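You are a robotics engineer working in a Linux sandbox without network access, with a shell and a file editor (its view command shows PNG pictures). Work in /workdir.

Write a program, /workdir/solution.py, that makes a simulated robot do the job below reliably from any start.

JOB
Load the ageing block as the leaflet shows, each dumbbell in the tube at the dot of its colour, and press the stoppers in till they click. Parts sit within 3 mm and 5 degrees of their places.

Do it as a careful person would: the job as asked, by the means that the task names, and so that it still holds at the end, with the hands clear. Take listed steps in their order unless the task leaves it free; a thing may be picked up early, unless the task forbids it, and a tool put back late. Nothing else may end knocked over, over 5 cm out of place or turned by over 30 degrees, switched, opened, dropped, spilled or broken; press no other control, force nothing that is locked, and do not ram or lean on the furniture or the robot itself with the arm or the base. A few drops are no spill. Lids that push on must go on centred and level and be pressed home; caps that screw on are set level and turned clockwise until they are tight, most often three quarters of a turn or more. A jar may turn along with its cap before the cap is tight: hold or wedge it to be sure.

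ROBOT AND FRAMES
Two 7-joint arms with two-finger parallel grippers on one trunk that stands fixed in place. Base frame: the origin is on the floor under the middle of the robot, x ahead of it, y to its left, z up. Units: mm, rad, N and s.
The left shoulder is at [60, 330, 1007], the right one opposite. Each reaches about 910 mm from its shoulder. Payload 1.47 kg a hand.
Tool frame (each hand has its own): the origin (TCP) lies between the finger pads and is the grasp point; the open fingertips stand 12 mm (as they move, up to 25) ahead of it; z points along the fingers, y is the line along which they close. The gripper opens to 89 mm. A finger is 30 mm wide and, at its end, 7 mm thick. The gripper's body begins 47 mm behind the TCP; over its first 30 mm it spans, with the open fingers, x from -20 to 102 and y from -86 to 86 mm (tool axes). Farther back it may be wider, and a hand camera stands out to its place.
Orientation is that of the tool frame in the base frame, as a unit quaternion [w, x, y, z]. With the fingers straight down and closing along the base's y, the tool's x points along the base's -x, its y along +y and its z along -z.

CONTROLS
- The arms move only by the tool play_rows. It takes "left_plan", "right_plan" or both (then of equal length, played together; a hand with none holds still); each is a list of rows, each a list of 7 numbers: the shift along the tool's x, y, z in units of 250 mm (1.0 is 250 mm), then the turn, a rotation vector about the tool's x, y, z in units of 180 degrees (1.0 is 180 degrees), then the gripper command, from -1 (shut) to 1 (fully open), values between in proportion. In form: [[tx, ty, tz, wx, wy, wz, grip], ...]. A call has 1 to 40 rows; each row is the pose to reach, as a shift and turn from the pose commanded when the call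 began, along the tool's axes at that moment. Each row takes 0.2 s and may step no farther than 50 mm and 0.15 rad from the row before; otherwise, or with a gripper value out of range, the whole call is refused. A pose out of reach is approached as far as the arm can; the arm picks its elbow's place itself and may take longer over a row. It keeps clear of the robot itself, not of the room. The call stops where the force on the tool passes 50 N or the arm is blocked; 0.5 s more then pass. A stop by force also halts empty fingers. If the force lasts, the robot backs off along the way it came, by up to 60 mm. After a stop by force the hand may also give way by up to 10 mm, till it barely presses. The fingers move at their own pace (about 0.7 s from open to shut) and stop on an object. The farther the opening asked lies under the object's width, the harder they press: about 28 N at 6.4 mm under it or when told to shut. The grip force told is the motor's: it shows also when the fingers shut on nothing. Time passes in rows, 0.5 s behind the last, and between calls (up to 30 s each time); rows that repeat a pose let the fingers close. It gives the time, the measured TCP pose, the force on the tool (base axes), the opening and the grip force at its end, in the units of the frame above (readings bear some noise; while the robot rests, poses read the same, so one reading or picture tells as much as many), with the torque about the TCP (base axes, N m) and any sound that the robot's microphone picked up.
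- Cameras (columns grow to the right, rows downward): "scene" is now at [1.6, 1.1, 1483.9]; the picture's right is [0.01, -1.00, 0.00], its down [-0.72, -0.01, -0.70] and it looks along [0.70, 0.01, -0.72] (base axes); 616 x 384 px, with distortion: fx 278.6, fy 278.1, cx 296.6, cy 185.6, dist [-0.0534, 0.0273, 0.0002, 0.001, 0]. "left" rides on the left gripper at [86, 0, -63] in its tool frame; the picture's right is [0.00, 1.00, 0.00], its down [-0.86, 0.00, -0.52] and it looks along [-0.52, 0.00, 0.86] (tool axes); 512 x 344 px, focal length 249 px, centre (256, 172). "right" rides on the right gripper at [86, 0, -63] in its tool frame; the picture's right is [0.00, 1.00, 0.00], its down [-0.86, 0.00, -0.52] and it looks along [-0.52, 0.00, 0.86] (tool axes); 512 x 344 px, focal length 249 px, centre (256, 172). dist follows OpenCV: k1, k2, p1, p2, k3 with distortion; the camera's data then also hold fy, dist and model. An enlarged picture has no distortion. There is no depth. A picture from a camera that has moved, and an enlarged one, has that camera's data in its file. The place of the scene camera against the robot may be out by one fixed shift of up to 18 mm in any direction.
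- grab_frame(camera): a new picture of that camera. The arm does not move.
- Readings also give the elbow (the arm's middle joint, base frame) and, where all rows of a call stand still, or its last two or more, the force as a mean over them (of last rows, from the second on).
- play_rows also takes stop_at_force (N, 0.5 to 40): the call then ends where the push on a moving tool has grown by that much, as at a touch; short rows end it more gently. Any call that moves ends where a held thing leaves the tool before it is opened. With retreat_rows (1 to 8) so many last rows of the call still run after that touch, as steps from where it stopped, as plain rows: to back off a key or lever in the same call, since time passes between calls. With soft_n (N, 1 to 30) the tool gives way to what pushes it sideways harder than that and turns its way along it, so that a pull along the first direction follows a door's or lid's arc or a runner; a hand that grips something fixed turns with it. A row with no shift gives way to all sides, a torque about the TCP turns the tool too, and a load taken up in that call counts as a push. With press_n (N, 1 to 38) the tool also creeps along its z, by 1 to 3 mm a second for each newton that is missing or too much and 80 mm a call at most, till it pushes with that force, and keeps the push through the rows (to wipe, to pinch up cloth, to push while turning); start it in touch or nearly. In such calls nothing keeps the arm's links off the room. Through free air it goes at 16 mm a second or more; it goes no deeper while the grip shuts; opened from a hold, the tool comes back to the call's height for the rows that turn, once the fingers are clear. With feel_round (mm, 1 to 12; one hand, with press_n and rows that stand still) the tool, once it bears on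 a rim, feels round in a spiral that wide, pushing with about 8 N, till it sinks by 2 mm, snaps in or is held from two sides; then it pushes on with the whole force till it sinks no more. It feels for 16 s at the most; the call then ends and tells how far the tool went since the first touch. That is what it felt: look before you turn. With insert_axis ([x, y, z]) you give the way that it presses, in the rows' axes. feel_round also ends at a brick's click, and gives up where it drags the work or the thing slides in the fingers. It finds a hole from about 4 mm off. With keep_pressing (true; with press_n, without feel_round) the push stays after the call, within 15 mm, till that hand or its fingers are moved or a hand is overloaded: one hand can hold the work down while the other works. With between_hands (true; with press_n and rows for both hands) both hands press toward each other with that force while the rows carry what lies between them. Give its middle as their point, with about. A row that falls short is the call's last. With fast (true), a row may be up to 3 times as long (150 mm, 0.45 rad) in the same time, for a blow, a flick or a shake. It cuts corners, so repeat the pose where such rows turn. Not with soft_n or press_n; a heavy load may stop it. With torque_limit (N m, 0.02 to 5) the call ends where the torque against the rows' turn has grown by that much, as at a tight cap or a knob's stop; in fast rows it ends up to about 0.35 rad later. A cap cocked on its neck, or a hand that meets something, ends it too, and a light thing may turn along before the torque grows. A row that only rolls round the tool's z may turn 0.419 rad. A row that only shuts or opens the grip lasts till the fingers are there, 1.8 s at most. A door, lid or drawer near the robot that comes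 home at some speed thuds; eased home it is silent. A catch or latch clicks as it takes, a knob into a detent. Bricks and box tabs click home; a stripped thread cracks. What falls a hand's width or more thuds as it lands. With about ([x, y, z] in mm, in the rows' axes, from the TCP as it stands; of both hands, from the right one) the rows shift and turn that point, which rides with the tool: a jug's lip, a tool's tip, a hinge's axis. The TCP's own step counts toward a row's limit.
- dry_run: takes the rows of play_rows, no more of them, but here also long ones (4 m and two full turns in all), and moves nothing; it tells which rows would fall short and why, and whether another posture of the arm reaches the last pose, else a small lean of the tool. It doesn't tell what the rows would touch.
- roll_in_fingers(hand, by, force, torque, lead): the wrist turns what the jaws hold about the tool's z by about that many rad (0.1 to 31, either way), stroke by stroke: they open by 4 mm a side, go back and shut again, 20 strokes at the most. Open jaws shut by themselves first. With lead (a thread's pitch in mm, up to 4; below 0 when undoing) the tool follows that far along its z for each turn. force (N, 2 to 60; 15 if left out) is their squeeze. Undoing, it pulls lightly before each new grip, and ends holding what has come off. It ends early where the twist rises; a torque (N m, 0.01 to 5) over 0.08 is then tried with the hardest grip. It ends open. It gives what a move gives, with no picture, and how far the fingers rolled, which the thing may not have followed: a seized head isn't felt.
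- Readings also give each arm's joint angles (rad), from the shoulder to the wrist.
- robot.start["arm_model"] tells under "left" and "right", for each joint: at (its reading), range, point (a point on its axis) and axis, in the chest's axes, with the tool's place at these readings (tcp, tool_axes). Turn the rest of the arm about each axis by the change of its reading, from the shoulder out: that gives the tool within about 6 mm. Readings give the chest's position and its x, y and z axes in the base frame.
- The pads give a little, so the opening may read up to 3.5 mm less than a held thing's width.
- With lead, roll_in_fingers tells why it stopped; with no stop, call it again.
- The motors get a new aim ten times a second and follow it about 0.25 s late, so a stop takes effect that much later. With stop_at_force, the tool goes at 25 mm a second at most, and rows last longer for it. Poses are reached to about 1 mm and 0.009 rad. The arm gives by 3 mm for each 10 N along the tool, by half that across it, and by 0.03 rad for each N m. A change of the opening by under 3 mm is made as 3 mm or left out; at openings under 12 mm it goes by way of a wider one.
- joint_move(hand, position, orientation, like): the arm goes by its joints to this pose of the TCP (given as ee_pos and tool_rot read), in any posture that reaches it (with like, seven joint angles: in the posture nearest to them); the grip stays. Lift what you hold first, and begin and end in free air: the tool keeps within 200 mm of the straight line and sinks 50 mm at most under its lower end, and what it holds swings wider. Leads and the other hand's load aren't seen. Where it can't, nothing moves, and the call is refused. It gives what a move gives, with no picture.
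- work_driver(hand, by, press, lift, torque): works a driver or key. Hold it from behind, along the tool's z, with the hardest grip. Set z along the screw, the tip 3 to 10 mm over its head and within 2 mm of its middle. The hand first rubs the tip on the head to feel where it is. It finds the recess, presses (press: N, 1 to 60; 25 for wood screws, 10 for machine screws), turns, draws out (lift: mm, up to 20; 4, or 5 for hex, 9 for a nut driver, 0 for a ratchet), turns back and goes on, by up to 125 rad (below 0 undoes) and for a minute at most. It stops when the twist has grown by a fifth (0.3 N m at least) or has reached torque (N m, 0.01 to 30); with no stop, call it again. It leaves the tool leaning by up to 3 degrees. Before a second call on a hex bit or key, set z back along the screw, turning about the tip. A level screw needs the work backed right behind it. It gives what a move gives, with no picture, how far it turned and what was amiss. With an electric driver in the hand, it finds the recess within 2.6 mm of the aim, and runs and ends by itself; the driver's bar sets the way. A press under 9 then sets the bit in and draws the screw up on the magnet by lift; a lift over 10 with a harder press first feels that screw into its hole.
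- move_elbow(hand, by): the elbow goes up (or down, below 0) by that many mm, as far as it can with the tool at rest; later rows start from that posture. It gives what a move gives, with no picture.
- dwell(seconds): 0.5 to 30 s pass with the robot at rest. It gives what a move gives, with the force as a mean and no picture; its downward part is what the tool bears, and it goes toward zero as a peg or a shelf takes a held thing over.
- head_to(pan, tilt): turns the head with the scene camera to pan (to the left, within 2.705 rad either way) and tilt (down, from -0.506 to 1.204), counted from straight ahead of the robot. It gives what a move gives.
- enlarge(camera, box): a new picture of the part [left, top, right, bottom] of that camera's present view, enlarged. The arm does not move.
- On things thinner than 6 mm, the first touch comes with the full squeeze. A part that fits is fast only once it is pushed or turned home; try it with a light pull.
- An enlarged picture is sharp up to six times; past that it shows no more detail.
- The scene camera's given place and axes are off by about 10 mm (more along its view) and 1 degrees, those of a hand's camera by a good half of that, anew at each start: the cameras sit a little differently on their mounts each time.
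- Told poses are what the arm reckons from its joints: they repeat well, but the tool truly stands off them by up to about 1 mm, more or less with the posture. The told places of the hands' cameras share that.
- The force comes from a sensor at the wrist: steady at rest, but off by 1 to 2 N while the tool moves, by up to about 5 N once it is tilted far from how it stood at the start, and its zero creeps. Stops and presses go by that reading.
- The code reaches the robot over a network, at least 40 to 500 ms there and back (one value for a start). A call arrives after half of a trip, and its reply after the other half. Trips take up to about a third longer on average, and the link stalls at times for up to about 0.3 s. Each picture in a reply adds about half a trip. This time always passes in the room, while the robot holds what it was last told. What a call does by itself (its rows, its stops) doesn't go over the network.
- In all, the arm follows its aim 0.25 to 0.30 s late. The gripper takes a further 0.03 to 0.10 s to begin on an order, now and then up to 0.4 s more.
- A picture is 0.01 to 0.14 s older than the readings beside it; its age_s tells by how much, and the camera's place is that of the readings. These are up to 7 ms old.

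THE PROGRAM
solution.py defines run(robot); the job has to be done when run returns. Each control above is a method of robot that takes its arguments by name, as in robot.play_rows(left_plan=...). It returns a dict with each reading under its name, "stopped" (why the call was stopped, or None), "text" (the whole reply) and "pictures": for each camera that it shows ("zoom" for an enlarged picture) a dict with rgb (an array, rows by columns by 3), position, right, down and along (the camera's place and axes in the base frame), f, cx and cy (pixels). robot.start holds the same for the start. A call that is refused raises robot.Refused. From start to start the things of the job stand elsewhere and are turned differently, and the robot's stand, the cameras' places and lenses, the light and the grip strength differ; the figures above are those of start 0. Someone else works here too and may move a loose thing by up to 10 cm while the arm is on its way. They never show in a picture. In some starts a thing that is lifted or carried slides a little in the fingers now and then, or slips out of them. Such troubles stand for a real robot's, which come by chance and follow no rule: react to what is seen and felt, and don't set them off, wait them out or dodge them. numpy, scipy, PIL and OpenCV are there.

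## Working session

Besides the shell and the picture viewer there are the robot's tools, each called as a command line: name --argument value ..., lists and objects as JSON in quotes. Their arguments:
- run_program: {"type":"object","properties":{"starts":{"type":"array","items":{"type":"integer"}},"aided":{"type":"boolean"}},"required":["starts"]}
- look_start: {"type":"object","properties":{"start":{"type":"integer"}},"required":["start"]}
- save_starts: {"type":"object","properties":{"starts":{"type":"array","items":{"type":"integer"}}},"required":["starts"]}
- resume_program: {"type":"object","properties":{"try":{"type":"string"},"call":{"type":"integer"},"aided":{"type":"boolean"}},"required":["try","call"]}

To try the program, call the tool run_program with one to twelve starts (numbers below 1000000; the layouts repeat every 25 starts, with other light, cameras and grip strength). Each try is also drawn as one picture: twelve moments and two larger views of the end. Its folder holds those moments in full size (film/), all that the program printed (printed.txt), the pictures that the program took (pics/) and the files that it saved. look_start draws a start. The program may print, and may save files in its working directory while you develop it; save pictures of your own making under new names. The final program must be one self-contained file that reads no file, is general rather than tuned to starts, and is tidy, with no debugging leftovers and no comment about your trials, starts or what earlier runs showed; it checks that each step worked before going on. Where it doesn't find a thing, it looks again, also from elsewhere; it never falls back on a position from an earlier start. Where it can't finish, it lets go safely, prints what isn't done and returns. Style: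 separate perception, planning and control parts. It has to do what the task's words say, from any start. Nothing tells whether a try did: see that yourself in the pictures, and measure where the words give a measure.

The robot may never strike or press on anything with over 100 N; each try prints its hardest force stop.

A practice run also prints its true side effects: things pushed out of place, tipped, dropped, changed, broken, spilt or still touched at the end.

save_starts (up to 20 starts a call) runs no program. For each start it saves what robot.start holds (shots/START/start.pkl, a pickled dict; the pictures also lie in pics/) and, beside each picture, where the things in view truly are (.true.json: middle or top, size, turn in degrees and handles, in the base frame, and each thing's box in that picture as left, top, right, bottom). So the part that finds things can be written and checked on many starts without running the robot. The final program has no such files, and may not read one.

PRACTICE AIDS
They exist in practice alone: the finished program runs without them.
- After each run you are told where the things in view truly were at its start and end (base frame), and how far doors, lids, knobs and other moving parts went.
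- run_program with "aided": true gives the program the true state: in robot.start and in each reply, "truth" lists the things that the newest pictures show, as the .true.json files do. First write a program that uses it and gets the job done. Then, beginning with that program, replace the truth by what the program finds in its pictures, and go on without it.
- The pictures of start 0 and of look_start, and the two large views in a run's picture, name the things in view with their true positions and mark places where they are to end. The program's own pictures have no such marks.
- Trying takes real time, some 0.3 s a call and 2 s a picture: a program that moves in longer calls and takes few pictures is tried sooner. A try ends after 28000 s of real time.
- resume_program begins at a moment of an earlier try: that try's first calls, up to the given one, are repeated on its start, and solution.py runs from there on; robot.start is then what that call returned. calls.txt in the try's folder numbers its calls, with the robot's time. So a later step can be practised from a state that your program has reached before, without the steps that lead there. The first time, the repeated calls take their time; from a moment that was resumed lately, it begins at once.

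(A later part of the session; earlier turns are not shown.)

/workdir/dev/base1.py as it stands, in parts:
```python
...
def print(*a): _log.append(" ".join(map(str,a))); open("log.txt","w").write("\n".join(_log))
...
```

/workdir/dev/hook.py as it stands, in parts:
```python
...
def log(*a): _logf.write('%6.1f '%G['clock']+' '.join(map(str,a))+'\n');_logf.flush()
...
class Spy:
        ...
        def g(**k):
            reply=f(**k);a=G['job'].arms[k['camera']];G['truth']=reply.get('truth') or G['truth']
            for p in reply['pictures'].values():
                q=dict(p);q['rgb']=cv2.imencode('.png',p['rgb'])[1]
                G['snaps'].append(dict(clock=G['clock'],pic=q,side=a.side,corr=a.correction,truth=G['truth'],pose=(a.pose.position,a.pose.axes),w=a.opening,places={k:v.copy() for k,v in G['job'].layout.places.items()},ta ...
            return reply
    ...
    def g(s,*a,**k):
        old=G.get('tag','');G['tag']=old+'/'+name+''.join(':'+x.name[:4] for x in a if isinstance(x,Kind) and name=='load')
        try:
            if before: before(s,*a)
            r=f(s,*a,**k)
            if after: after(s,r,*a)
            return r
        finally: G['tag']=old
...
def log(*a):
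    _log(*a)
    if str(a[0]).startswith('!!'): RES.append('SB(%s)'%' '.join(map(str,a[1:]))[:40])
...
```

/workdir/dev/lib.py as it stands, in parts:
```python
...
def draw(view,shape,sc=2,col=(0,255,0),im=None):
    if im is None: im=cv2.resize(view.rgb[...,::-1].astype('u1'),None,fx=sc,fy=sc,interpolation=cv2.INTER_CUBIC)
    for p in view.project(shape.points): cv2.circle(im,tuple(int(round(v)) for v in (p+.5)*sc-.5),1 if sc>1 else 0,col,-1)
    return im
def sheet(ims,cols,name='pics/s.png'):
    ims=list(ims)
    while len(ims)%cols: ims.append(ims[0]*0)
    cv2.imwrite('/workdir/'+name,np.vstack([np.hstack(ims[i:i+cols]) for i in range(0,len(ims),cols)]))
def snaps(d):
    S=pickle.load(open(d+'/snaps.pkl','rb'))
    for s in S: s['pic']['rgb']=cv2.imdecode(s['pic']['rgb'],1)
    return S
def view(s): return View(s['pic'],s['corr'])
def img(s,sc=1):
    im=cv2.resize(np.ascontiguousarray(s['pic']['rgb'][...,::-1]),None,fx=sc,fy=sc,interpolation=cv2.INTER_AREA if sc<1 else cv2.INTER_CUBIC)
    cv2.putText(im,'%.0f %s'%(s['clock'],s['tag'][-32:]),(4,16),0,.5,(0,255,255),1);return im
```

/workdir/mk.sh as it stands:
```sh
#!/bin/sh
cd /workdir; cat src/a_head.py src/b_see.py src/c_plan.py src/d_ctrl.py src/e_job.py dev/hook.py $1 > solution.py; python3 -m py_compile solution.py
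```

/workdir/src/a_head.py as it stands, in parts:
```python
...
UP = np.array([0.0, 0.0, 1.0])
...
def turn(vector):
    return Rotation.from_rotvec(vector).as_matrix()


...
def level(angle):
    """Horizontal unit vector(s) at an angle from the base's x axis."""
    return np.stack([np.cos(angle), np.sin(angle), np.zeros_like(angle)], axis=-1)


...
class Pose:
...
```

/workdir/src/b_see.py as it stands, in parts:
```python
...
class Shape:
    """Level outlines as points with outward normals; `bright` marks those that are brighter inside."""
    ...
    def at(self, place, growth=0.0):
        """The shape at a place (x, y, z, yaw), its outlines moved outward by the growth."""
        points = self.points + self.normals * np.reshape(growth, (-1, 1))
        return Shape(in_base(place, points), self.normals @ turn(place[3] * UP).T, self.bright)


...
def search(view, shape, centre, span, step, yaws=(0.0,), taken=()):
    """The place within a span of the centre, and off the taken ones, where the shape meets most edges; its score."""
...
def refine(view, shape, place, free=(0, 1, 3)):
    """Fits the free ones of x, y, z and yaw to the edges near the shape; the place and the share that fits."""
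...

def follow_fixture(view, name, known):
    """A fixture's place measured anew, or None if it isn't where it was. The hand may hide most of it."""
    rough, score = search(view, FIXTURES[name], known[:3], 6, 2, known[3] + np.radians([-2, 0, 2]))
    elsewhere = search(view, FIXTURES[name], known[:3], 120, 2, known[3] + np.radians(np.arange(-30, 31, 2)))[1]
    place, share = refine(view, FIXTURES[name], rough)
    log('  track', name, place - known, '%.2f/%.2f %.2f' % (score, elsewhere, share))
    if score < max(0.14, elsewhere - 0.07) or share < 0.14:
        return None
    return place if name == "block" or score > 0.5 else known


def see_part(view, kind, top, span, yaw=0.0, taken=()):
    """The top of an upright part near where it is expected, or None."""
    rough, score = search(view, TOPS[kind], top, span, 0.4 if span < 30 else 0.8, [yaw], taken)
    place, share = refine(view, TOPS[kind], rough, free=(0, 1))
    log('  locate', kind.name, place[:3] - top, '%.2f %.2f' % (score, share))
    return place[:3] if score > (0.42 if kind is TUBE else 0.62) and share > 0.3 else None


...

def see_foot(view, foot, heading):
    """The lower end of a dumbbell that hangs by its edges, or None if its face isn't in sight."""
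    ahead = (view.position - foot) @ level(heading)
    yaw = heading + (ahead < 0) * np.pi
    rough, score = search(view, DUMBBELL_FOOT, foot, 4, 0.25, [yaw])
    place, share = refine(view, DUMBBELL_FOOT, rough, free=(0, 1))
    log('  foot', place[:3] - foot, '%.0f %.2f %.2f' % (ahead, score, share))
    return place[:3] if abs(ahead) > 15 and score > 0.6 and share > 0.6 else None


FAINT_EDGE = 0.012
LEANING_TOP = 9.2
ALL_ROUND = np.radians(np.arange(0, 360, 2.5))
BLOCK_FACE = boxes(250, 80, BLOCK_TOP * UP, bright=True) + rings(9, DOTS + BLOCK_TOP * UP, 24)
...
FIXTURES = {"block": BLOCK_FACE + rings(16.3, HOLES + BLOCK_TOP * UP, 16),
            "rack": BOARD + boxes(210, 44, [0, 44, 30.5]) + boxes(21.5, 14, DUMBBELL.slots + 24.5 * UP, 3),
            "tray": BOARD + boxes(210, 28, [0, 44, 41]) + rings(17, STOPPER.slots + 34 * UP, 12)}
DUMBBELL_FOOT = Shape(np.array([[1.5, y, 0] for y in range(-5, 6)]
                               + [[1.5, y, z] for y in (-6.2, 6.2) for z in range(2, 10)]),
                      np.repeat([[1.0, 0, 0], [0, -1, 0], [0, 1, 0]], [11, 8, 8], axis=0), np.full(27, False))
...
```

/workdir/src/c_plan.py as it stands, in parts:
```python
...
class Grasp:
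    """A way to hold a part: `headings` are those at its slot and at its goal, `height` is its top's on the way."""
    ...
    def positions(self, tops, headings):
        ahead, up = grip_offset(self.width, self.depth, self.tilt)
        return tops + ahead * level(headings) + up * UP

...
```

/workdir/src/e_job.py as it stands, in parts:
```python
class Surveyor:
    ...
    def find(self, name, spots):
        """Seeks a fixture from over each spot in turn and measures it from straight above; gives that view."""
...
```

View /workdir/pics/s.png

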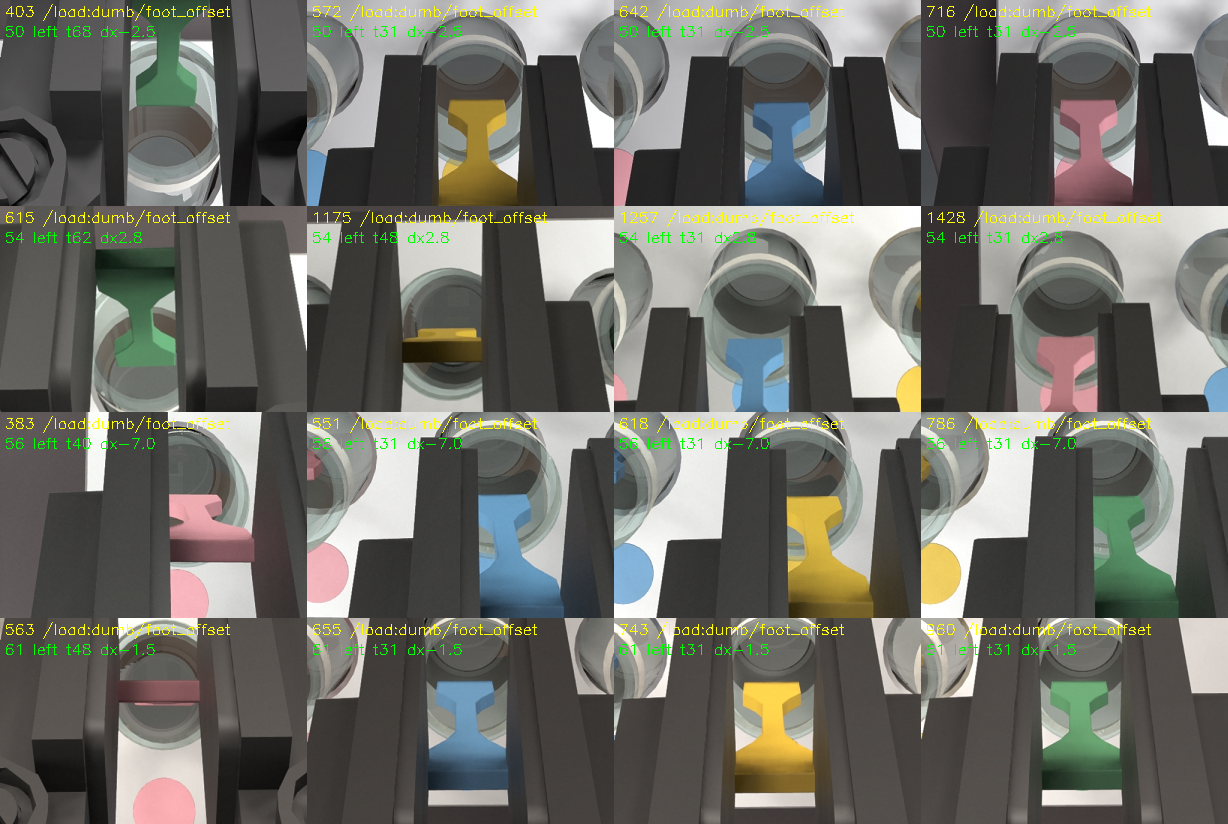

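```bash
cd /workdir && awk '$1>330 && $1<1300' runs/031_start54/log.txt | grep -v "track\|locate\|  see\|slant\|mouth" | cut -c1-190 | head -90
```

```text
 349.5   held insert [ 0.16  0.69 -0.31] 0 w 29.6
 373.3   insert [0. 0. 0.] 3 0.6 [ 1.4  0.2 -0.2]
 378.7   placed tube 0 (array([-0.14, -0.55, -0.51]), 0, -76)
 378.7 dumbbell 1 left t80 h-19>32 c11 w12.3 z1034
 392.0 dumbbell 1 left t74 h-19>32 c11 w12.3 z1034
 404.9 dumbbell 1 left t68 h-19>32 c12 w12.3 z1034
 433.8    SHORT [ 669.4    3.4 1050. ] [-2.189, -1.171, 2.505, 0.433, 2.613, -1.089, -1.833]
 443.6   held insert [0.32 0.08 0.46] 0 w 12.5
 450.8   insert [0. 0. 0.] 3 14.8 [1.8 0.9 0. ]
 452.4   insert [0. 0. 0.] 5 14.8 [1.8 0.5 0. ]
 459.5   insert [2. 0. 0.] 3 14.9 [1.7 0.5 0.3]
 461.1   insert [2. 0. 0.] 5 14.9 [2.  0.7 0.5]
 468.4   insert [1.   1.73 0.  ] 3 14.8 [1.8 0.5 0.1]
 470.0   insert [1.   1.73 0.  ] 5 14.8 [1.8 0.3 0.3]
 477.1   insert [-1.    1.73  0.  ] 3 15.1 [1.7 0.6 0.1]
 478.6   insert [-1.    1.73  0.  ] 5 15.0 [1.5 0.5 0.4]
 485.9   insert [-2.  0.  0.] 3 14.8 [1.8 0.3 0.1]
 487.5   insert [-2.  0.  0.] 5 14.8 [2.  0.1 0.3]
 494.5   insert [-1.   -1.73  0.  ] 3 14.9 [1.8 0.3 0.1]
 496.1   insert [-1.   -1.73  0.  ] 5 14.9 [1.7 0.3 0. ]
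 503.4   insert [ 1.   -1.73  0.  ] 3 14.8 [1.8 0.1 0.2]
 505.0   insert [ 1.   -1.73  0.  ] 5 14.8 [1.8 0.1 0.2]
 512.3   insert [4. 0. 0.] 3 14.9 [1.9 0.4 0.5]
 513.9   insert [4. 0. 0.] 5 14.9 [2.  0.1 0.4]
 521.0   insert [2.   3.46 0.  ] 3 14.9 [1.8 0.4 0. ]
 522.6   insert [2.   3.46 0.  ] 5 14.9 [1.8 0.3 0.5]
 529.6   insert [-2.    3.46  0.  ] 3 15.0 [1.6 0.2 0.3]
 531.2   insert [-2.    3.46  0.  ] 5 14.5 [ 1.6  0.4 -0.5]
 539.9   insert [-4.  0.  0.] 3 0.2 [ 1.5  0.3 -0.4]
 543.9 !! SETBACK dumbbell 3 the arm fell short
 558.9   dumbbell [ 0.08 -0.01 -0.07] [ 7.73 -0.27  0.  ] 62.125 0.46 [10.69 -0.33  0.  ]
 564.8   dumbbell [ 0.08 -0.01 -0.07] [6.68 2.36 0.  ] 66.5625 0.47 [9.28 4.26 0.  ]
 564.8   looked 3 None TRUE None
 583.4 dumbbell 1 left t62 h-19>32 c16 w12.3 z1034
 615.2   foot [ 1.31 -0.1   0.  ] -30 0.66 0.67
 615.2   held insert [-1.57 -1.43  0.16] 4 w 12.5
 640.5   insert [0. 0. 0.] 3 -0.4 [ 1.3  0.3 -0.5]
 661.9   dumbbell [-0.12  0.17 -0.04] [4.74 2.47 0.  ] 106.4375 0.83 [8.46 4.56 0.  ]
 661.9   looked 3 (array([8.46, 4.56, 0.  ]), array([ 0.91,  0.42, -0.  ])) TRUE (array([ 3.01,  0.5 , -0.51]), 12, -6)
 666.7   dumbbell [-0.12  0.17 -0.04] [4.89 2.5  0.  ] 104.4375 0.85 [8.79 4.18 0.  ]
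 666.7   looked 3 (array([8.79, 4.18, 0.  ]), array([ 0.91,  0.42, -0.  ])) TRUE (array([ 3.02,  0.53, -0.51]), 12, -6)
 666.7 vent pipe 0 right t31 h10>20 c0 w7 z1047
 715.7   touch [ 0.11  0.27 -1.59] [0.5  0.17 3.16]
 715.7      touch [699.0, -93.0, 879.0] 13 -64.0
 719.7   drawn [-8.83 -4.12  0.  ] [-8.69 -3.73 -0.69] [ 0.41 -0.02  3.53]
 719.7      drawn [695.0, -95.0, 879.0] 6 -64.0
 721.9      lifted [699.0, -93.0, 879.0] 13 -63.0
 734.0   held insert [1.48 0.11 0.68] 0 w 6.7
 750.7   insert [0. 0. 0.] 3 -0.6 [-0.1  1.3  0.8]
 758.9   dumbbell [-0.12  0.17 -0.04] [4.48 2.41 0.  ] 110.375 0.82 [8.7  4.36 0.  ]
 758.9   looked 3 (array([8.7 , 4.36, 0.  ]), array([ 0.91,  0.42, -0.  ])) TRUE (array([ 1.94,  0.64, -0.51]), 13, -5)
 758.9 vent pipe 0 right t22 h10>20 c0 w7 z1047
 804.8   touch [-0.08  0.14 -1.02] [-0.03  0.04  3.29]
 804.8      touch [699.0, -93.0, 879.0] 14 -63.0
 808.8   drawn [-10.45  -4.87   0.  ] [-10.28  -3.66   0.18] [ 0.07 -0.05  4.5 ]
 808.8      drawn [693.0, -95.0, 879.0] 7 -64.0
 811.2      lifted [698.0, -93.0, 879.0] 15 -64.0
 823.3   held insert [ 1.45 -0.1  -1.09] 1 w 6.7
 840.1   insert [0. 0. 0.] 3 0.4 [0.2 1.  0.6]
 848.4   dumbbell [-0.13  0.17 -0.03] [4.08 2.17 0.  ] 116.0 0.84 [8.42 4.32 0.  ]
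 848.4   looked 3 (array([8.42, 4.32, 0.  ]), array([ 0.89,  0.46, -0.  ])) TRUE (array([ 1.16,  0.57, -0.51]), 15, -6)
 848.4 vent pipe 0 right t40 h10>20 c0 w7 z1047
 893.6   touch [0.47 0.19 0.25] [0.13 0.03 2.42]
 893.6      touch [698.0, -93.0, 878.0] 15 -64.0
 897.6   drawn [-11.41  -5.94   0.  ] [-10.33  -5.41   1.75] [0.31 0.08 4.83]
 897.6      drawn [693.0, -96.0, 879.0] 6 -64.0
 899.8      lifted [698.0, -93.0, 879.0] 15 -63.0
 911.8   held insert [ 0.42 -0.06 -2.56] 0 w 6.7
 928.6   insert [0. 0. 0.] 3 1.8 [0.4 1.4 1.4]
 936.9   dumbbell [-0.13  0.17 -0.03] [3.7 2.1 0. ] 117.8125 0.85 [7.99 4.25 0.  ]
 936.9   looked 3 (array([7.99, 4.25, 0.  ]), array([ 0.91,  0.42, -0.  ])) TRUE (array([ 1.03,  0.57, -0.51]), 15, -5)
 936.9 vent pipe 0 left t48 h-45>-35 c1 w7 z1047
 994.3   touch [ 0.01  0.45 -1.55] [ 0.34 -0.07  3.35]
 994.3      touch [698.0, -93.0, 878.0] 15 -63.0
 998.3   drawn [-11.56  -5.39   0.  ] [-11.29  -5.35  -0.05] [0.35 0.19 4.44]
 998.3      drawn [692.0, -96.0, 879.0] 6 -63.0
1000.7      lifted [697.0, -93.0, 879.0] 15 -63.0
1012.8   held insert [ 0.39 -0.04 -0.56] 0 w 6.7
1029.1   insert [0. 0. 0.] 3 0.3 [ 1.3  0.2 -1. ]
1047.1   dumbbell [-0.13  0.17 -0.03] [3.51 2.32 0.  ] 114.5625 0.87 [7.68 4.17 0.  ]
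1047.1   looked 3 (array([7.68, 4.17, 0.  ]), array([ 0.89,  0.46, -0.  ])) TRUE (array([-0.06,  0.51, -0.51]), 15, -5)
1047.1 vent pipe 0 right t48 h10>20 c1 w7 z1047
1097.8   touch [0.23 0.2  0.05] [0.26 0.1  3.24]
1097.8      touch [697.0, -93.0, 878.0] 15 -62.0
1101.8   drawn [-11.34  -5.9    0.  ] [-11.07  -5.2    1.55] [0.51 0.58 3.99]
1101.8      drawn [692.0, -96.0, 879.0] 6 -63.0
1104.4      lifted [697.0, -94.0, 879.0] 15 -63.0
1116.2   held insert [ 0.83 -0.04 -2.36] 0 w 6.7
1133.2   insert [0. 0. 0.] 3 1.7 [0.4 1.3 2.1]
1142.3   dumbbell [-0.13  0.17 -0.03] [3.42 2.31 0.  ] 115.875 0.41 [4.62 2.91 0.  ]
```

```bash
cd /workdir && cat dev/t_plan.py | head -40; grep -h "^ *[0-9.]* dumbbell" runs/025*/log.txt runs/031*/log.txt | awk '{print $4,$5,$8}' | sort | uniq -c
```

```text
exec(open('dev/lib.py').read())
L=pickle.load(open('/workdir/dev/layouts.pkl','rb'))
def layout(s):
    if s<12:
        by=L[s];b=by['ageing block'][0];B=np.array([*b['centre'][:2],830.]);yaw=np.radians(b['yaw'])
        T=np.array([t['centre'] for t in by['ageing tube']]).mean(0);ty=np.radians(by['ageing tube'][0]['yaw'])
        V=np.array([t['centre'] for t in by['vent pipe']]).mean(0);vy=np.radians(by['vent pipe'][0]['yaw']);V=V+24*level(vy)
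    else:
        r=np.random.default_rng(s);B=np.array([r.uniform(600,690),r.uniform(-70,170),830.]);yaw=r.uniform(-np.pi,np.pi)
        T=np.array([r.uniform(640,745),B[1]+r.uniform(250,325),0]);ty=np.radians(r.uniform(-115,-65))
        V=np.array([r.uniform(650,750),B[1]-r.uniform(250,320),0]);vy=np.radians(r.uniform(-115,-65))
    f=lambda c,a:np.r_[(c-44*level(a+np.pi/2))[:2],830,a]
    return Layout({'block':np.r_[B,yaw],'rack':f(T,ty),'tray':f(V,vy)})
for s in eval(sys.argv[1]):
    l=layout(s);out=[];t0=time.time()
    for k in KINDS:
        sh=SHOULDERS['left' if k.board=='rack' else 'right']
        for j in sorted(range(len(k.seats)),key=lambda j:-flat_distance(l.seat_top(k,j),sh)):
            best=None;goal=l.seat_top(k,j)
            if k is DUMBBELL: goal[2]=948
            for i in ([i for kk,i in l.stock if kk is k] if k is not DUMBBELL else [[2,0,3,1][j]]):
                g=plan_grasps(l,k,i,goal)
                if g and (best is None or g[0].cost<best[0].cost-.5): best=(g[0],i)
                if best and best[0].cost<5: break
            if best is None: out.append(k.name[:2]+':NONE');continue
            g,i=best;del l.stock[k,i];l.loaded.add((k,j))
            if g.cost>12 or k is THERMOMETER: out.append(f"{k.name[:2]}{j}:{g.side[0]}{np.degrees(g.tilt):.0f}c{g.cost:.0f}h{g.height:.0f}{'F' if g.width==3 else ''}")
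    print(s,l.places['block'][[0,1]],'%.0f'%np.degrees(l.places['block'][3]),'leaf %.0f'%l.leaflet_foot()[0],[t['centre'][0] for t in L[s].get('leaflet',[])] if s<12 else '',*out,'%.0fs'%(time.time()-t0))
     38 left t31 w12.3
      2 left t31 w3.0
      5 left t40 w12.3
      3 left t48 w12.3
      1 left t55 w12.3
      2 left t62 w12.3
      3 left t68 w12.3
      1 left t74 w12.3
      2 left t80 w12.3
      1 right t48 w12.3
      1 right t68 w12.3
```

```bash
cd /workdir && awk '$1>375 && $1<620' runs/031_start54/log.txt | grep "track\|locate\|  see\|dumbbell 1" | cut -c1-190; python3 - <<'E'
exec(open('dev/lib.py').read())
S=snaps('runs/031_start54')
for s in S:
    if 375<s['clock']<620:
        o=[(t['centre'],t['tilt'],t['yaw']) for t in s['truth'] if t['name']=='small dumbbell']
        print('%.0f'%s['clock'],s['tag'][-30:],s['places']['rack'],o)
E
```

```text
 376.1   locate tube [ 0.16 -0.92  0.  ] 0.84 0.59
 378.7 dumbbell 1 left t80 h-19>32 c11 w12.3 z1034
 385.6   track rack [-0.77 -0.06  0.   -0.  ] 0.77/0.77 0.73
 392.0 dumbbell 1 left t74 h-19>32 c11 w12.3 z1034
 399.6   track rack [-0.15  0.36  0.    0.  ] 0.90/0.90 0.81
 404.9 dumbbell 1 left t68 h-19>32 c12 w12.3 z1034
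 411.2   track rack [-0.15 -0.69  0.   -0.  ] 0.91/0.91 0.81
 414.4   locate dumbbell [-0.55 -0.5   0.  ] 1.24 0.90
 437.8   track rack [0.09 0.74 0.   0.01] 0.68/0.68 0.68
 554.7   see block [662.72 -53.54 830.51   5.27] 1.17 0.99 [0.17 0.12]
 558.9   track block [-0.23 -0.29  0.    0.  ] 1.06/1.06 0.88
 564.8   track block [-0.05  0.17  0.   -0.  ] 1.19/1.19 0.93
 577.8   see rack [676.23 264.77 830.51   4.39] 0.88 0.88 [-0.05  0.81]
 583.4   locate dumbbell [-4.    0.91  0.  ] 1.10 0.96
 583.4 dumbbell 1 left t62 h-19>32 c16 w12.3 z1034
 588.8   track rack [0.02 0.69 0.   0.  ] 0.90/0.90 0.73
 593.5   locate dumbbell [-0.11 -0.42  0.  ] 1.16 0.90
 615.2   track block [ 0.4   0.04  0.   -0.01] 0.59/0.59 0.53
376 /load:tube/locate [677.11 265.71 830.51   4.39] [([635.0, 251.0, 875.0], 0, -108.0), ([618.0, 199.0, 875.0], 0, -108.0), ([652.0, 302.0, 875.0], 0, -108.0)]
386 /load:dumb/approach/follow [677.11 265.71 830.51   4.39] [([635.0, 251.0, 875.0], 0, -108.0), ([669.0, 353.0, 875.0], 0, -108.0), ([618.0, 199.0, 875.0], 0, -108.0), ([652.0, 302.0, 875.0], 0, -108.0)]
400 /load:dumb/approach/follow [676.35 265.66 830.51   4.39] [([635.0, 251.0, 875.0], 0, -108.0), ([669.0, 353.0, 875.0], 0, -108.0), ([618.0, 199.0, 875.0], 0, -108.0), ([652.0, 302.0, 875.0], 0, -108.0)]
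411 /load:dumb/approach/follow [676.2  266.02 830.51   4.39] [([635.0, 251.0, 875.0], 0, -108.0), ([669.0, 353.0, 875.0], 0, -108.0), ([618.0, 199.0, 875.0], 0, -108.0), ([652.0, 302.0, 875.0], 0, -108.0)]
414 /load:dumb/pick/locate [676.06 265.33 830.51   4.38] [([635.0, 251.0, 875.0], 0, -108.0), ([669.0, 353.0, 875.0], 0, -108.0), ([618.0, 199.0, 875.0], 0, -108.0), ([652.0, 302.0, 875.0], 0, -108.0)]
438 /load:dumb/put_back/follow [676.06 265.33 830.51   4.38] [([635.0, 251.0, 875.0], 0, -108.0), ([669.0, 353.0, 875.0], 0, -108.0), ([618.0, 199.0, 875.0], 0, -108.0), ([625.0, 311.0, 1008.0], 0, -108.0)]
555 /load:dumb/find [676.14 266.07 830.51   4.39] [([635.0, 251.0, 875.0], 0, -108.0), ([669.0, 353.0, 875.0], 0, -108.0), ([618.0, 199.0, 875.0], 0, -108.0), ([645.0, 303.0, 876.0], 4, -109.0)]
559 oad:dumb/look_into_tube/follow [676.14 266.07 830.51   4.39] [([635.0, 251.0, 875.0], 0, -108.0), ([669.0, 353.0, 875.0], 0, -108.0), ([618.0, 199.0, 875.0], 0, -108.0), ([645.0, 303.0, 876.0], 4, -109.0)]
559 /load:dumb/look_into_tube [676.14 266.07 830.51   4.39] [([635.0, 251.0, 875.0], 0, -108.0), ([669.0, 353.0, 875.0], 0, -108.0), ([618.0, 199.0, 875.0], 0, -108.0), ([645.0, 303.0, 876.0], 4, -109.0)]
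565 oad:dumb/look_into_tube/follow [676.14 266.07 830.51   4.39] [([635.0, 251.0, 875.0], 0, -108.0), ([669.0, 353.0, 875.0], 0, -108.0), ([618.0, 199.0, 875.0], 0, -108.0), ([645.0, 303.0, 876.0], 4, -109.0)]
565 /load:dumb/look_into_tube [676.14 266.07 830.51   4.39] [([635.0, 251.0, 875.0], 0, -108.0), ([669.0, 353.0, 875.0], 0, -108.0), ([618.0, 199.0, 875.0], 0, -108.0), ([645.0, 303.0, 876.0], 4, -109.0)]
578 /load:dumb/find_part/find [676.14 266.07 830.51   4.39] [([635.0, 251.0, 875.0], 0, -108.0), ([669.0, 353.0, 875.0], 0, -108.0), ([618.0, 199.0, 875.0], 0, -108.0), ([645.0, 303.0, 876.0], 4, -109.0)]
583 /load:dumb/find_part/locate [676.23 264.77 830.51   4.39] [([635.0, 251.0, 875.0], 0, -108.0), ([669.0, 353.0, 875.0], 0, -108.0), ([618.0, 199.0, 875.0], 0, -108.0), ([645.0, 303.0, 876.0], 4, -109.0)]
589 /load:dumb/approach/follow [676.23 264.77 830.51   4.39] [([635.0, 251.0, 875.0], 0, -108.0), ([669.0, 353.0, 875.0], 0, -108.0), ([645.0, 303.0, 876.0], 4, -109.0)]
594 /load:dumb/pick/locate [676.25 265.46 830.51   4.39] [([635.0, 251.0, 875.0], 0, -108.0), ([669.0, 353.0, 875.0], 0, -108.0), ([645.0, 303.0, 876.0], 4, -109.0)]
615 /load:dumb/follow [676.25 265.46 830.51   4.39] [([635.0, 251.0, 875.0], 0, -108.0), ([618.0, 199.0, 875.0], 0, -108.0), ([696.0, -94.0, 984.0], 4, -57.0)]
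615 /load:dumb/foot_offset [676.25 265.46 830.51   4.39] [([635.0, 251.0, 875.0], 0, -108.0), ([618.0, 199.0, 875.0], 0, -108.0), ([696.0, -94.0, 984.0], 4, -57.0)]
```

```bash
cd /workdir && grep -h "SETBACK" runs/0[12][0-9]_*/log.txt runs/031*/log.txt | sed 's/^ *[0-9.]* //' | sed 's/ [0-3] / /' | sort | uniq -c | sort -rn | cut -c1-150; grep "SETBACK" runs/025*/log.txt runs/031*/log.txt | cut -c6-130; ls runs
```

```text
     14 !! SETBACK vent pipe the arm fell short
     10 !! SETBACK stopper the block isn't where it was
      8 !! SETBACK stopper it isn't in its place
      6 !! SETBACK stand the arm fell short
      5 !! SETBACK stopper it isn't where it was
      4 !! SETBACK vent pipe the block isn't where it was
      4 !! SETBACK tube the block isn't where it was
      4 !! SETBACK thermometer the tray isn't where it was
      4 !! SETBACK thermometer the arm fell short
      4 !! SETBACK stopper the arm fell short
      3 !! SETBACK dumbbell the arm fell short
      2 !! SETBACK vent pipe it isn't where it was
      1 !! SETBACK thermometer the block isn't where it was
      1 !! SETBACK dumbbell stopped in row 5 (left hand): the held thing left the tool; the commanded pose is now the measured one
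      1 !! SETBACK dumbbell stopped in row 4 (left hand): the held thing left the tool; the commanded pose is now the measured one
025_start50/log.txt: 670.5 !! SETBACK stopper 3 it isn't where it was
025_start50/log.txt:1199.0 !! SETBACK vent pipe 0 the arm fell short
025_start50/log.txt:1286.8 !! SETBACK thermometer 0 the tray isn't where it was
025_start50/log.txt:1329.7 !! SETBACK thermometer 0 the tray isn't where it was
025_start50/log.txt:1376.3 !! SETBACK thermometer 0 the tray isn't where it was
025_start50/log.txt:1420.3 !! SETBACK thermometer 0 the tray isn't where it was
025_start51/log.txt: 911.5 !! SETBACK stopper 0 the block isn't where it was
025_start51/log.txt:1244.2 !! SETBACK stopper 3 the arm fell short
025_start51/log.txt:1334.7 !! SETBACK stopper 3 the arm fell short
025_start51/log.txt:1426.6 !! SETBACK stopper 3 the arm fell short
025_start51/log.txt:1515.2 !! SETBACK stopper 3 the arm fell short
025_start51/log.txt:1719.4 !! SETBACK vent pipe 2 the arm fell short
025_start51/log.txt:1818.4 !! SETBACK vent pipe 2 the arm fell short
025_start51/log.txt:1962.6 !! SETBACK vent pipe 2 the arm fell short
025_start51/log.txt:2113.3 !! SETBACK thermometer 0 the arm fell short
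025_start51/log.txt:2210.6 !! SETBACK thermometer 0 the arm fell short
025_start51/log.txt:2306.5 !! SETBACK thermometer 0 the arm fell short
025_start51/log.txt:2402.2 !! SETBACK thermometer 0 the arm fell short
025_start53/log.txt: 200.7 !! SETBACK tube 0 the block isn't where it was
025_start53/log.txt: 290.6 !! SETBACK tube 0 the block isn't where it was
025_start53/log.txt: 378.4 !! SETBACK tube 0 the block isn't where it was
025_start53/log.txt: 471.3 !! SETBACK tube 0 the block isn't where it was
025_start54/log.txt: 376.6 !! SETBACK dumbbell 3 the arm fell short
025_start54/log.txt:1201.0 !! SETBACK dumbbell 1 the arm fell short
025_start56/log.txt: 682.9 !! SETBACK stopper 0 the block isn't where it was
025_start56/log.txt: 761.8 !! SETBACK stopper 0 the block isn't where it was
025_start56/log.txt: 842.7 !! SETBACK stopper 0 the block isn't where it was
025_start56/log.txt: 921.5 !! SETBACK stopper 0 the block isn't where it was
025_start57/log.txt: 611.3 !! SETBACK stopper 0 the block isn't where it was
025_start58/log.txt: 533.3 !! SETBACK dumbbell 2 stopped in row 5 (left hand): the held thing left the tool; the commanded po
025_start60/log.txt: 762.0 !! SETBACK stopper 1 it isn't where it was
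025_start61/log.txt: 706.0 !! SETBACK stand the arm fell short
025_start61/log.txt: 792.0 !! SETBACK stand the arm fell short
025_start61/log.txt: 878.9 !! SETBACK stand the arm fell short
025_start61/log.txt: 955.8 !! SETBACK stand the arm fell short
025_start61/log.txt:1044.0 !! SETBACK stand the arm fell short
025_start61/log.txt:1233.0 !! SETBACK stand the arm fell short
025_start61/log.txt:1742.5 !! SETBACK stopper 0 the block isn't where it was
025_start61/log.txt:1847.2 !! SETBACK stopper 0 the block isn't where it was
025_start61/log.txt:1950.1 !! SETBACK stopper 0 the block isn't where it was
025_start61/log.txt:2051.1 !! SETBACK stopper 0 the block isn't where it was
025_start61/log.txt:2394.7 !! SETBACK vent pipe 1 it isn't where it was
025_start61/log.txt:2499.2 !! SETBACK vent pipe 1 the arm fell short
025_start61/log.txt:2601.5 !! SETBACK vent pipe 1 the arm fell short
025_start61/log.txt:2707.4 !! SETBACK vent pipe 1 the arm fell short
025_start61/log.txt:2744.8 !! SETBACK vent pipe 2 it isn't where it was
025_start61/log.txt:2851.6 !! SETBACK vent pipe 2 the arm fell short
025_start61/log.txt:2957.5 !! SETBACK vent pipe 2 the arm fell short
025_start61/log.txt:3064.6 !! SETBACK vent pipe 2 the arm fell short
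025_start61/log.txt:3172.0 !! SETBACK vent pipe 3 the arm fell short
025_start61/log.txt:3281.8 !! SETBACK vent pipe 3 the arm fell short
025_start61/log.txt:3388.5 !! SETBACK vent pipe 3 the arm fell short
025_start61/log.txt:3496.8 !! SETBACK vent pipe 3 the arm fell short
031_start50/log.txt: 957.1 !! SETBACK stopper 1 it isn't where it was
031_start50/log.txt:1505.6 !! SETBACK thermometer 0 the block isn't where it was
031_start54/log.txt: 543.9 !! SETBACK dumbbell 3 the arm fell short
031_start61/log.txt: 492.9 !! SETBACK dumbbell 0 stopped in row 4 (left hand): the held thing left the tool; the commanded po
031_start61/log.txt:1585.7 !! SETBACK vent pipe 0 the block isn't where it was
031_start61/log.txt:1711.0 !! SETBACK vent pipe 0 the block isn't where it was
031_start61/log.txt:1843.7 !! SETBACK vent pipe 0 the block isn't where it was
031_start61/log.txt:1981.7 !! SETBACK vent pipe 0 the block isn't where it was
002_start0
003_start0
004_start0
005_start0
006_start0
007_start1
007_start10
007_start11
007_start2
007_start3
007_start4
007_start5
007_start6
007_start7
007_start8
007_start9
008_start3
009_start2
010_start2
011_start11
012_start9
013_start5
013_start9
014_start0
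014_start1
014_start3
014_start4
014_start5
014_start6
014_start7
014_start8
015_start9
016_start9
017_start10
017_start11
017_start25
017_start26
017_start27
017_start28
017_start29
017_start32
017_start33
018_start30
018_start34
019_start30
019_start34
020_start30
020_start34
021_start34
022_start34
023_start34
024_start34
025_start50
025_start51
025_start52
025_start53
025_start54
025_start56
025_start57
025_start58
025_start60
025_start61
026_start51
027_start51
028_start56
029_start56
030_start56
031_start50
031_start54
031_start56
031_start61
032_start50
```

```bash
cd /workdir && python3 - <<'E'
import re,glob,numpy as np
for f in sorted(glob.glob('runs/0[123]*/log.txt')):
    kind=None;out=[];n=0
    for l in open(f):
        m=re.search(r'^\s*[\d.]+ (tube|dumbbell|stopper|vent pipe|thermometer) \d (left|right)',l)
        if m: kind=m[1]
        m=re.search(r'^\s*([\d.]+)\s+held (\w+) \[(.*)\] (\d+)',l)
        if m:
            d=np.array(m[3].split(),float);n+=1
            if d[2]<-2.8 or int(m[4])>3: out.append('%s@%s z%.0f t%s'%(kind and kind[:4],m[1][:-2],d[2],m[4]))
        if 'left the tool' in l and 'STOPPED' in l or 'HEARD' in l: out.append('OUT '+str(kind)+l[:8]+l[l.find('row'):][:6])
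    if n: print(f[5:17],n,out)
E
```

```text
019_start30/ 17 []
019_start34/ 14 []
020_start30/ 18 []
020_start34/ 18 []
021_start34/ 1 []
022_start34/ 1 []
023_start34/ 3 []
025_start50/ 18 ['vent@1265 z-3 t0']
025_start51/ 23 ['tube@367 z-4 t1']
025_start52/ 16 []
025_start53/ 18 []
025_start54/ 33 []
025_start56/ 20 []
025_start57/ 18 []
025_start58/ 24 ['OUT dumbbell 532.3  row 5 ', 'ther@1956 z-3 t4']
025_start60/ 15 []
025_start61/ 34 []
028_start56/ 1 []
031_start50/ 17 ['vent@515 z-4 t1', 'ther@1474 z-4 t4']
031_start54/ 23 ['dumb@615 z0 t4', 'vent@1371 z-3 t1']
031_start56/ 20 []
031_start61/ 21 ['OUT dumbbell 490.1  row 4 ']
032_start50/ 2 ['ther@1475 z-2 t4']
```

```bash
cd /workdir && grep -l "left the tool\|thud" runs/*/log.txt runs/*/printed.txt 2>/dev/null; awk '$1>495 && $1<540' runs/025_start58/log.txt | cut -c1-250; awk '$1>460 && $1<500' runs/031_start61/log.txt | cut -c1-250
```

```text
runs/014_start8/log.txt
runs/025_start58/log.txt
runs/031_start61/log.txt
 506.2   track block [0.49 0.79 0.   0.  ] 1.04/1.04 0.86
 506.2   dumbbell [-0.2   0.01  0.2 ] [-0.27 -0.1  -0.  ] 37.625
 506.2   looked 1 (array([-0.27, -0.1 , -0.  ]), array([0., 0., 0.])) TRUE (array([ 0.23, -0.27, -0.25]), 0, 0)
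 506.2   placed dumbbell 1 (array([ 0.23, -0.27, -0.25]), 0, 0)
 511.0 dumbbell 3 left t31 h12>36 c1 w12.3 z1033
 514.1   track rack [-0.44 -0.97  0.    0.  ] 0.97/0.97 0.86
 518.0   locate dumbbell [0.18 0.99 0.  ] 1.16 0.90
 532.3    STOPPED stopped in row 5 (left hand): the held thing left the tool; the commanded pose is now the measured one [ 644.4  226.3 1054.4] [1.307, 0.182, -1.1, 1.859, -0.251, 0.792, 0.85]
 533.3 !! SETBACK dumbbell 2 stopped in row 5 (left hand): the held thing left the tool; the commanded pose is now the measured one
 537.3   see block [667.01 140.01 830.25   2.2 ] 1.08 0.93 [0.07 0.03]
 460.3   placed tube 3 (array([-2.01,  0.07, -0.2 ]), 0, 57)
 460.3   mouth None
 460.3   slant None
 460.3 dumbbell 2 left t40 h1>-71 c2 w12.3 z1033
 467.1   track rack [-0.81 -0.48  0.    0.  ] 0.95/0.95 0.86
 471.6   locate dumbbell [-0.02  0.19  0.  ] 1.05 0.96
 490.1    STOPPED stopped in row 4 (left hand): the held thing left the tool; the commanded pose is now the measured one [ 657.7  368.5 1026.4] [-0.119, 0.016, 0.056, 2.161, 0.113, 0.271, -0.161]
 492.9 !! SETBACK dumbbell 0 stopped in row 4 (left hand): the held thing left the tool; the commanded pose is now the measured one
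 499.7   see block [667.37 150.52 830.2    3.48] 1.18 0.99 [0.25 0.25]
```

```bash
cd /workdir && grep -B8 -A4 "left the tool\|thud" runs/014_start8/log.txt | cut -c1-220 | head -40; grep -n "" runs/031_start61/calls.txt | awk '$2>471 && $2<494'; awk '$1>499 && $1<565' runs/031_start61/log.txt | cut -c1-200;  grep -n "" runs/025_start58/calls.txt | awk '$2>517 && $2<534'
```

```text
   placed [0.  0.6 0. ] 0 -103.0
236.3 dumbbell 0 edge left t40 h12>36 c1
   grip 12.5 17.7
   in (array([ 0.4, -0.4,  0.5]), 0) [ 6.2  0.2 -0.7]
   placed [ 0. -1.  0.] 0 -54.0
285.4 dumbbell 1 face left t31 h102>-54 c2
   grip 3.1 24.9
   !! SLIP dt 1.3 dz 13 [  0.4   0.3 -12. ] 1 w 3.6 0.2 [ 0.3  0.9 -0.4] None []
   !! SLIP dt 2.3 dz 18 [  0.2   0.4 -18. ] 0 w 0.0 22.6 [ 0.2  1.  -0.4] stopped in row 1 (left hand): the held thing left the tool; the commanded pose is now the measured one []
   !! SLIP dt 3.5 dz 40 [ -0.2   0.2 -40.8] 0 w 0.0 22.7 [ 0.4  0.5 -0.5] None []
   !! SLIP dt 4.9 dz 60 [  0.3  -0.2 -60.5] 0 w 0.0 23.0 [ 0.   0.7 -0.3] None []
   !! SLIP dt 6.3 dz 90 [ -0.   -0.1 -90.4] 0 w 0.0 22.4 [ 0.3  0.7 -0.1] None []
   !! SLIP dt 7.4 dz 119 [   1.     0.4 -119.8] 0 w 0.0 22.4 [0.4 0.6 0. ] None []
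235:235 471.6 s play_rows
236:236 472.0 s dry_run
237:237 472.5 s enlarge
238:238 474.1 s play_rows
239:239 475.3 s play_rows
240:240 476.4 s play_rows
241:241 477.7 s play_rows
242:242 479.8 s play_rows
243:243 481.0 s play_rows
244:244 482.2 s play_rows
245:245 483.4 s play_rows
246:246 484.6 s play_rows
247:247 486.0 s play_rows
248:248 488.4 s play_rows
249:249 490.1 s play_rows
250:250 491.4 s play_rows
251:251 492.9 s play_rows
 499.7   see block [667.37 150.52 830.2    3.48] 1.18 0.99 [0.25 0.25]
 505.7   track block [ 0.29 -0.07  0.    0.  ] 0.98/0.98 0.76
 505.7   dumbbell [ 0.09 -0.01 -0.07] [ 5.61 -4.43  0.  ] 80.8125 0.49 [ 8.42 -5.7   0.  ]
 515.6   track block [-0.06 -0.23  0.    0.  ] 1.00/1.00 0.78
 515.6   dumbbell [ 0.09 -0.01 -0.07] [ 6.78 -3.4   0.  ] 73.0625 0.51 [ 8.82 -5.33  0.  ]
 515.6   looked 0 None TRUE None
 522.9   see rack [697.18 396.18 830.2    4.72] 0.90 0.87 [-0.02  0.75]
 529.5   locate dumbbell [-0.4   0.01  0.  ] 1.07 1.00
 529.5   mouth None
 529.5   slant None
 529.5 dumbbell 2 left t48 h1>-71 c2 w12.3 z1033
 536.6   track rack [ 0.07 -0.45  0.   -0.  ] 0.94/0.94 0.83
 541.2   locate dumbbell [2.81 1.4  0.  ] 0.96 0.88
 563.2   track block [-0.65  0.05  0.   -0.  ] 0.84/0.84 0.78
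 563.2   foot [ 3.37 -1.12  0.  ] -5 0.64 0.59
 563.2   held insert [-2.    3.11  0.65] 1 w 12.4
373:373 518.0 s play_rows
374:374 518.0 s enlarge
375:375 518.9 s play_rows
376:376 519.7 s play_rows
377:377 520.5 s play_rows
378:378 521.2 s play_rows
379:379 522.8 s play_rows
380:380 523.6 s play_rows
381:381 524.4 s play_rows
382:382 525.2 s play_rows
383:383 526.0 s play_rows
384:384 527.0 s play_rows
385:385 529.0 s play_rows
386:386 530.6 s play_rows
387:387 532.3 s play_rows
388:388 533.3 s play_rows
```

```bash
cd /workdir && python3 - <<'E'
import re,glob,numpy as np
for f in sorted(glob.glob('runs/0[123]*/log.txt')):
    kind=None;out=[]
    for l in open(f):
        m=re.search(r'^\s*[\d.]+ (tube|dumbbell|stopper|vent pipe|thermometer) \d (left|right)',l)
        if m: kind=m[1]
        m=re.search(r'^\s*([\d.]+)\s+held (\w+) \[(.*)\] (\d+)',l)
        if m:
            d=np.array(m[3].split(),float);out.append('%s%.0f'%(kind and kind[:1],d[2]))
    if len(out)>5: print(f[5:17],*out)
E
ls runs/014_start8; tail -5 runs/014_start8/printed.txt | cut -c1-400
```

```text
019_start30/ t1 t2 t2 t1 d1 d2 d2 d3 s1 s2 s-2 s2 v3 v3 v3 v0 t1
019_start34/ t2 t3 t1 t0 d2 d3 d2 d1 s-0 v2 v2 v1 v2 t-1
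020_start30/ t-1 t-0 t0 t1 d-0 v-0 d0 d-1 d-0 s-0 s-2 s-1 s0 v0 v1 v1 v0 t-2
020_start34/ t0 t-1 t1 t-0 d1 v-0 d0 d0 d0 v0 s0 s-0 s-0 v-0 v0 v-0 v0 t-2
025_start50/ t-1 t-0 t-1 t0 d0 v-0 d-0 d-1 d0 s0 s-0 s-2 s-1 v-1 v-1 v-2 v-0 v-3
025_start51/ t0 t-1 t0 t-4 d1 d0 v0 d-1 v0 d1 s-1 s-0 s-0 v0 v-1 v-0 v2 v0 v-0 t0 t-1 t-1 t-1
025_start52/ t-1 t0 t-1 t-2 d-1 v0 d1 d-2 d-0 s-1 s0 v-2 v-0 v0 v-0 t-0
025_start53/ t1 t0 t1 t1 t-0 t-0 t-1 d-0 v-0 d1 v0 d-1 s-0 s-1 v2 v-0 v0 t-2
025_start54/ t-1 t-0 t0 t-0 d-0 v-0 v0 v-1 v-0 v-1 v-0 v-1 v0 d0 d-1 v0 v0 v-1 v-2 v0 v-0 v-1 v0 d-0 s-0 s-1 s-0 s-0 v-0 v0 v-1 v-0 t-2
025_start56/ t-1 t-1 t-1 t-1 d-1 v-0 d-1 d-1 d-1 s-0 s-0 s0 s-0 s-1 s-1 s-1 v0 v0 v-0 t-2
025_start57/ t-0 t-1 t-1 t-1 d1 d0 d-0 d-1 s-1 s0 s-1 s-0 s-1 v-1 v-1 v-1 v-1 t-2
025_start58/ t-0 t-1 t1 t0 d-1 d0 v-1 v0 v-1 v-3 v-1 v-0 v-2 v-0 v1 d0 v-0 s0 s-1 v-1 v-1 v-0 v0 t-3
025_start60/ t-0 t0 t0 t0 d0 d-0 d-1 d-0 s-0 s-0 v0 v0 v-0 v-0 t-2
025_start61/ t-0 t-1 t-1 t-1 d1 d0 d1 v-0 v-0 v-1 v0 v0 v0 v1 v1 d1 s-0 s-1 s-2 s-0 s-1 s-2 s0 v0 v-0 v-1 v-0 v-0 v-0 v-2 v-1 v0 v-2 t-1
031_start50/ t-1 t-1 t-0 t-1 d-2 v-4 d-0 d-1 d-2 s-1 s-1 v-1 v-1 v-0 v-2 t-4 t-2
031_start54/ t0 t-0 t-0 t-0 d0 d0 v1 v-1 v-3 v-1 v-2 d-1 d-1 v-3 d-1 s-1 s0 s-0 v-0 v-2 v-1 v-1 t-2
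031_start56/ t0 t-2 t-0 t-1 d-0 v0 d-1 d0 v-1 d-1 v-0 s-0 s-0 s-1 s-1 v-0 v-1 v-0 v-1 t-2
031_start61/ t-0 t-0 t-1 t-1 d1 d1 d-0 v-0 d0 s-1 s0 s-0 s-0 v-1 v-0 v-0 v-0 v-1 v-0 v-0 t-1
calls.txt
film
film.png
log.txt
pics
printed.txt
solution.py
SLIPt-9/0 SLIPt-13/1 SLIPt-17/1 SLIPt-3/1 SLIPt-22/1 edge40:0 SLIPd-12/1 SLIPd-18/0 SLIPd-41/0 SLIPd-60/0 SLIPd-90/0 SLIPd-120/0 face31:0 edge31:0 face31:0 snap22 s0:0 snap21 s3:0 v0:0 SLIPv-3/0 v3:0
```

```bash
cd /workdir && python3 - <<'E'
import re
p='src/b_see.py';s=open(p).read()
old=s[s.index('def see_foot'):s.index('FAINT_EDGE = 0.012')]
new='''def see_foot(view, foot, heading):
    """The lower end of a dumbbell that hangs by its edges, or None. A finger may hide the edge nearer the camera."""
    yaw = heading + ((view.position - foot) @ level(heading) < 0) * np.pi
    ahead, aside, _ = (view.position - foot) @ turn(yaw * UP)
    mirror = [1, -np.copysign(1, aside), 1]
    shape = replace(DUMBBELL_FOOT, points=DUMBBELL_FOOT.points * mirror, normals=DUMBBELL_FOOT.normals * mirror)
    rough, score = search(view, shape, foot, 5.5, 0.25, [yaw])
    place, share = refine(view, shape, rough, free=(0, 1))
    log('  foot', place[:3] - foot, '%.0f %.2f %.2f' % (ahead, score, share))
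    return place[:3] if ahead > 15 and score > 0.8 and share > 0.6 else None


'''
s=s.replace(old,new)
old=s[s.index('DUMBBELL_FOOT = '):s.index('TOPS = ')]
new='''DUMBBELL_FOOT = Shape(np.array([[1.5, y, 0] for y in range(-4, 6)] + [[1.5, 6.2, z] for z in range(2, 10)]),
                      np.repeat(np.eye(3)[:2], [10, 8], axis=0), np.full(18, False))
'''
s=s.replace(old,new)
old=s[s.index('def follow_fixture'):s.index('def see_part')]
new='''def follow_fixture(view, name, known):
    """Where a fixture is seen, at its known place or near it; None if the hand hides too much of it."""
    rough, score = search(view, FIXTURES[name], known[:3], 6, 2, known[3] + np.radians([-2, 0, 2]))
    other, rival = search(view, FIXTURES[name], known[:3], 120, 2, known[3] + np.radians(np.arange(-30, 31, 2)))
    place, share = refine(view, FIXTURES[name], other if rival > score + 0.07 else rough)
    log('  track', name, place - known, '%.2f/%.2f %.2f' % (score, rival, share))
    return place if max(score, rival) > 0.42 and share > 0.3 else None


'''
s=s.replace(old,new)
open(p,'w').write(s)
E
cat > dev/t9.py <<'E'
exec(open('dev/lib.py').read())
def log(*a): print(*a,end=' | ')
ims=[]
for d in sorted(glob.glob(sys.argv[1])):
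    for s in snaps(d):
        if s['tag'].endswith('foot_offset'):
            pose=Pose(*s['pose']);tilt=np.arccos(-pose.axes[2,2]);g=Grasp(s['side'],12.3,8,tilt)
            foot=pose.position-g.positions(75*UP,pose.heading);v=view(s)
            r=see_foot(v,foot,pose.heading)
            t=min([t for t in s['truth'] if t['name']=='small dumbbell'] or [dict(centre=np.zeros(3),tilt=-1)],key=lambda t:np.linalg.norm(t['centre']-foot-37.5*UP))
            R=turn(pose.heading*UP)
            print(d[-2:],'%.0f t%.0f'%(s['clock'],np.degrees(tilt)),None if r is None else (r-foot)@R,'true centre',(t['centre']-foot-37.5*UP)@R,t['tilt'])
            im=img(s,1)
            if r is not None: draw(v,DUMBBELL_FOOT.at(np.r_[r,pose.heading+np.pi*((v.position-foot)@level(pose.heading)<0)]),1,im=im)
            ims.append(cv2.resize(im,None,fx=.6,fy=.6,interpolation=cv2.INTER_AREA))
sheet(ims[:24],4)
E
python3 dev/t9.py "runs/031*"
```

```text
  foot [0.12 1.38 0.  ] 47 1.19 0.94 | 50 403 t68 [1.35 0.3  0.  ] true centre [ 1.22 -0.71 -2.29] 0
  foot [0.47 0.88 0.  ] 43 1.18 1.00 | 50 572 t31 [ 0.98 -0.18  0.  ] true centre [ 0.31 -0.73 -0.18] 1
  foot [-0.17  0.47  0.  ] 43 1.02 0.94 | 50 642 t31 [0.4 0.3 0. ] true centre [ 0.53 -0.48 -0.78] 1
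  foot [-0.53  0.93  0.  ] 43 1.17 1.00 | 50 716 t31 [0.72 0.79 0.  ] true centre [ 0.19 -0.19 -1.88] 0
  foot [-4.89 -2.72  0.  ] 30 0.91 0.78 | 54 615 t62 [-5.59  0.32  0.  ] true centre [-2.09 -0.37  0.16] 4
  foot [-0.71  1.79  0.  ] 6 1.15 0.83 | 54 1175 t48 None true centre [ 0.41  0.   -1.35] 0
  foot [-1.03 -0.16  0.  ] 49 1.16 1.00 | 54 1257 t31 [-0.95  0.41  0.  ] true centre [ 0.29  0.31 -0.68] 0
  foot [-0.05 -0.75  0.  ] 48 1.18 0.94 | 54 1428 t31 [-0.44 -0.61  0.  ] true centre [-0.27 -0.06 -0.88] 1
  foot [-1.62 -1.07  0.  ] 18 0.99 0.67 | 56 383 t40 [ 0.45 -1.89  0.  ] true centre [ 0.84  0.07 -0.33] 0
  foot [-0.49 -0.18  0.  ] 37 1.07 0.94 | 56 551 t31 [-0.   -0.52  0.  ] true centre [-0.4   0.14 -0.58] 1
  foot [-1.58 -0.64  0.  ] 38 1.11 1.00 | 56 618 t31 [ 0.07 -1.7   0.  ] true centre [ 1.32 -0.16  0.12] 1
  foot [-0.48 -0.22  0.  ] 37 0.99 0.94 | 56 786 t31 [ 0.04 -0.52  0.  ] true centre [ 0.14  0.66 -0.58] 0
  foot [-2.97  2.22  0.  ] 5 1.16 0.89 | 61 563 t48 None true centre [-3.43 -0.82  0.7 ] 1
  foot [0.59 0.74 0.  ] 36 1.27 1.00 | 61 655 t31 [-0.49  0.8   0.  ] true centre [-0.39 -0.4   0.72] 0
  foot [0.7  0.62 0.  ] 35 1.24 1.00 | 61 743 t31 [-0.35  0.87  0.  ] true centre [-0.96 -0.43 -0.38] 1
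  foot [0.9  1.09 0.  ] 35 1.24 1.00 | 61 960 t31 [-0.73  1.21  0.  ] true centre [-1.54 -0.45  0.42] 0
```

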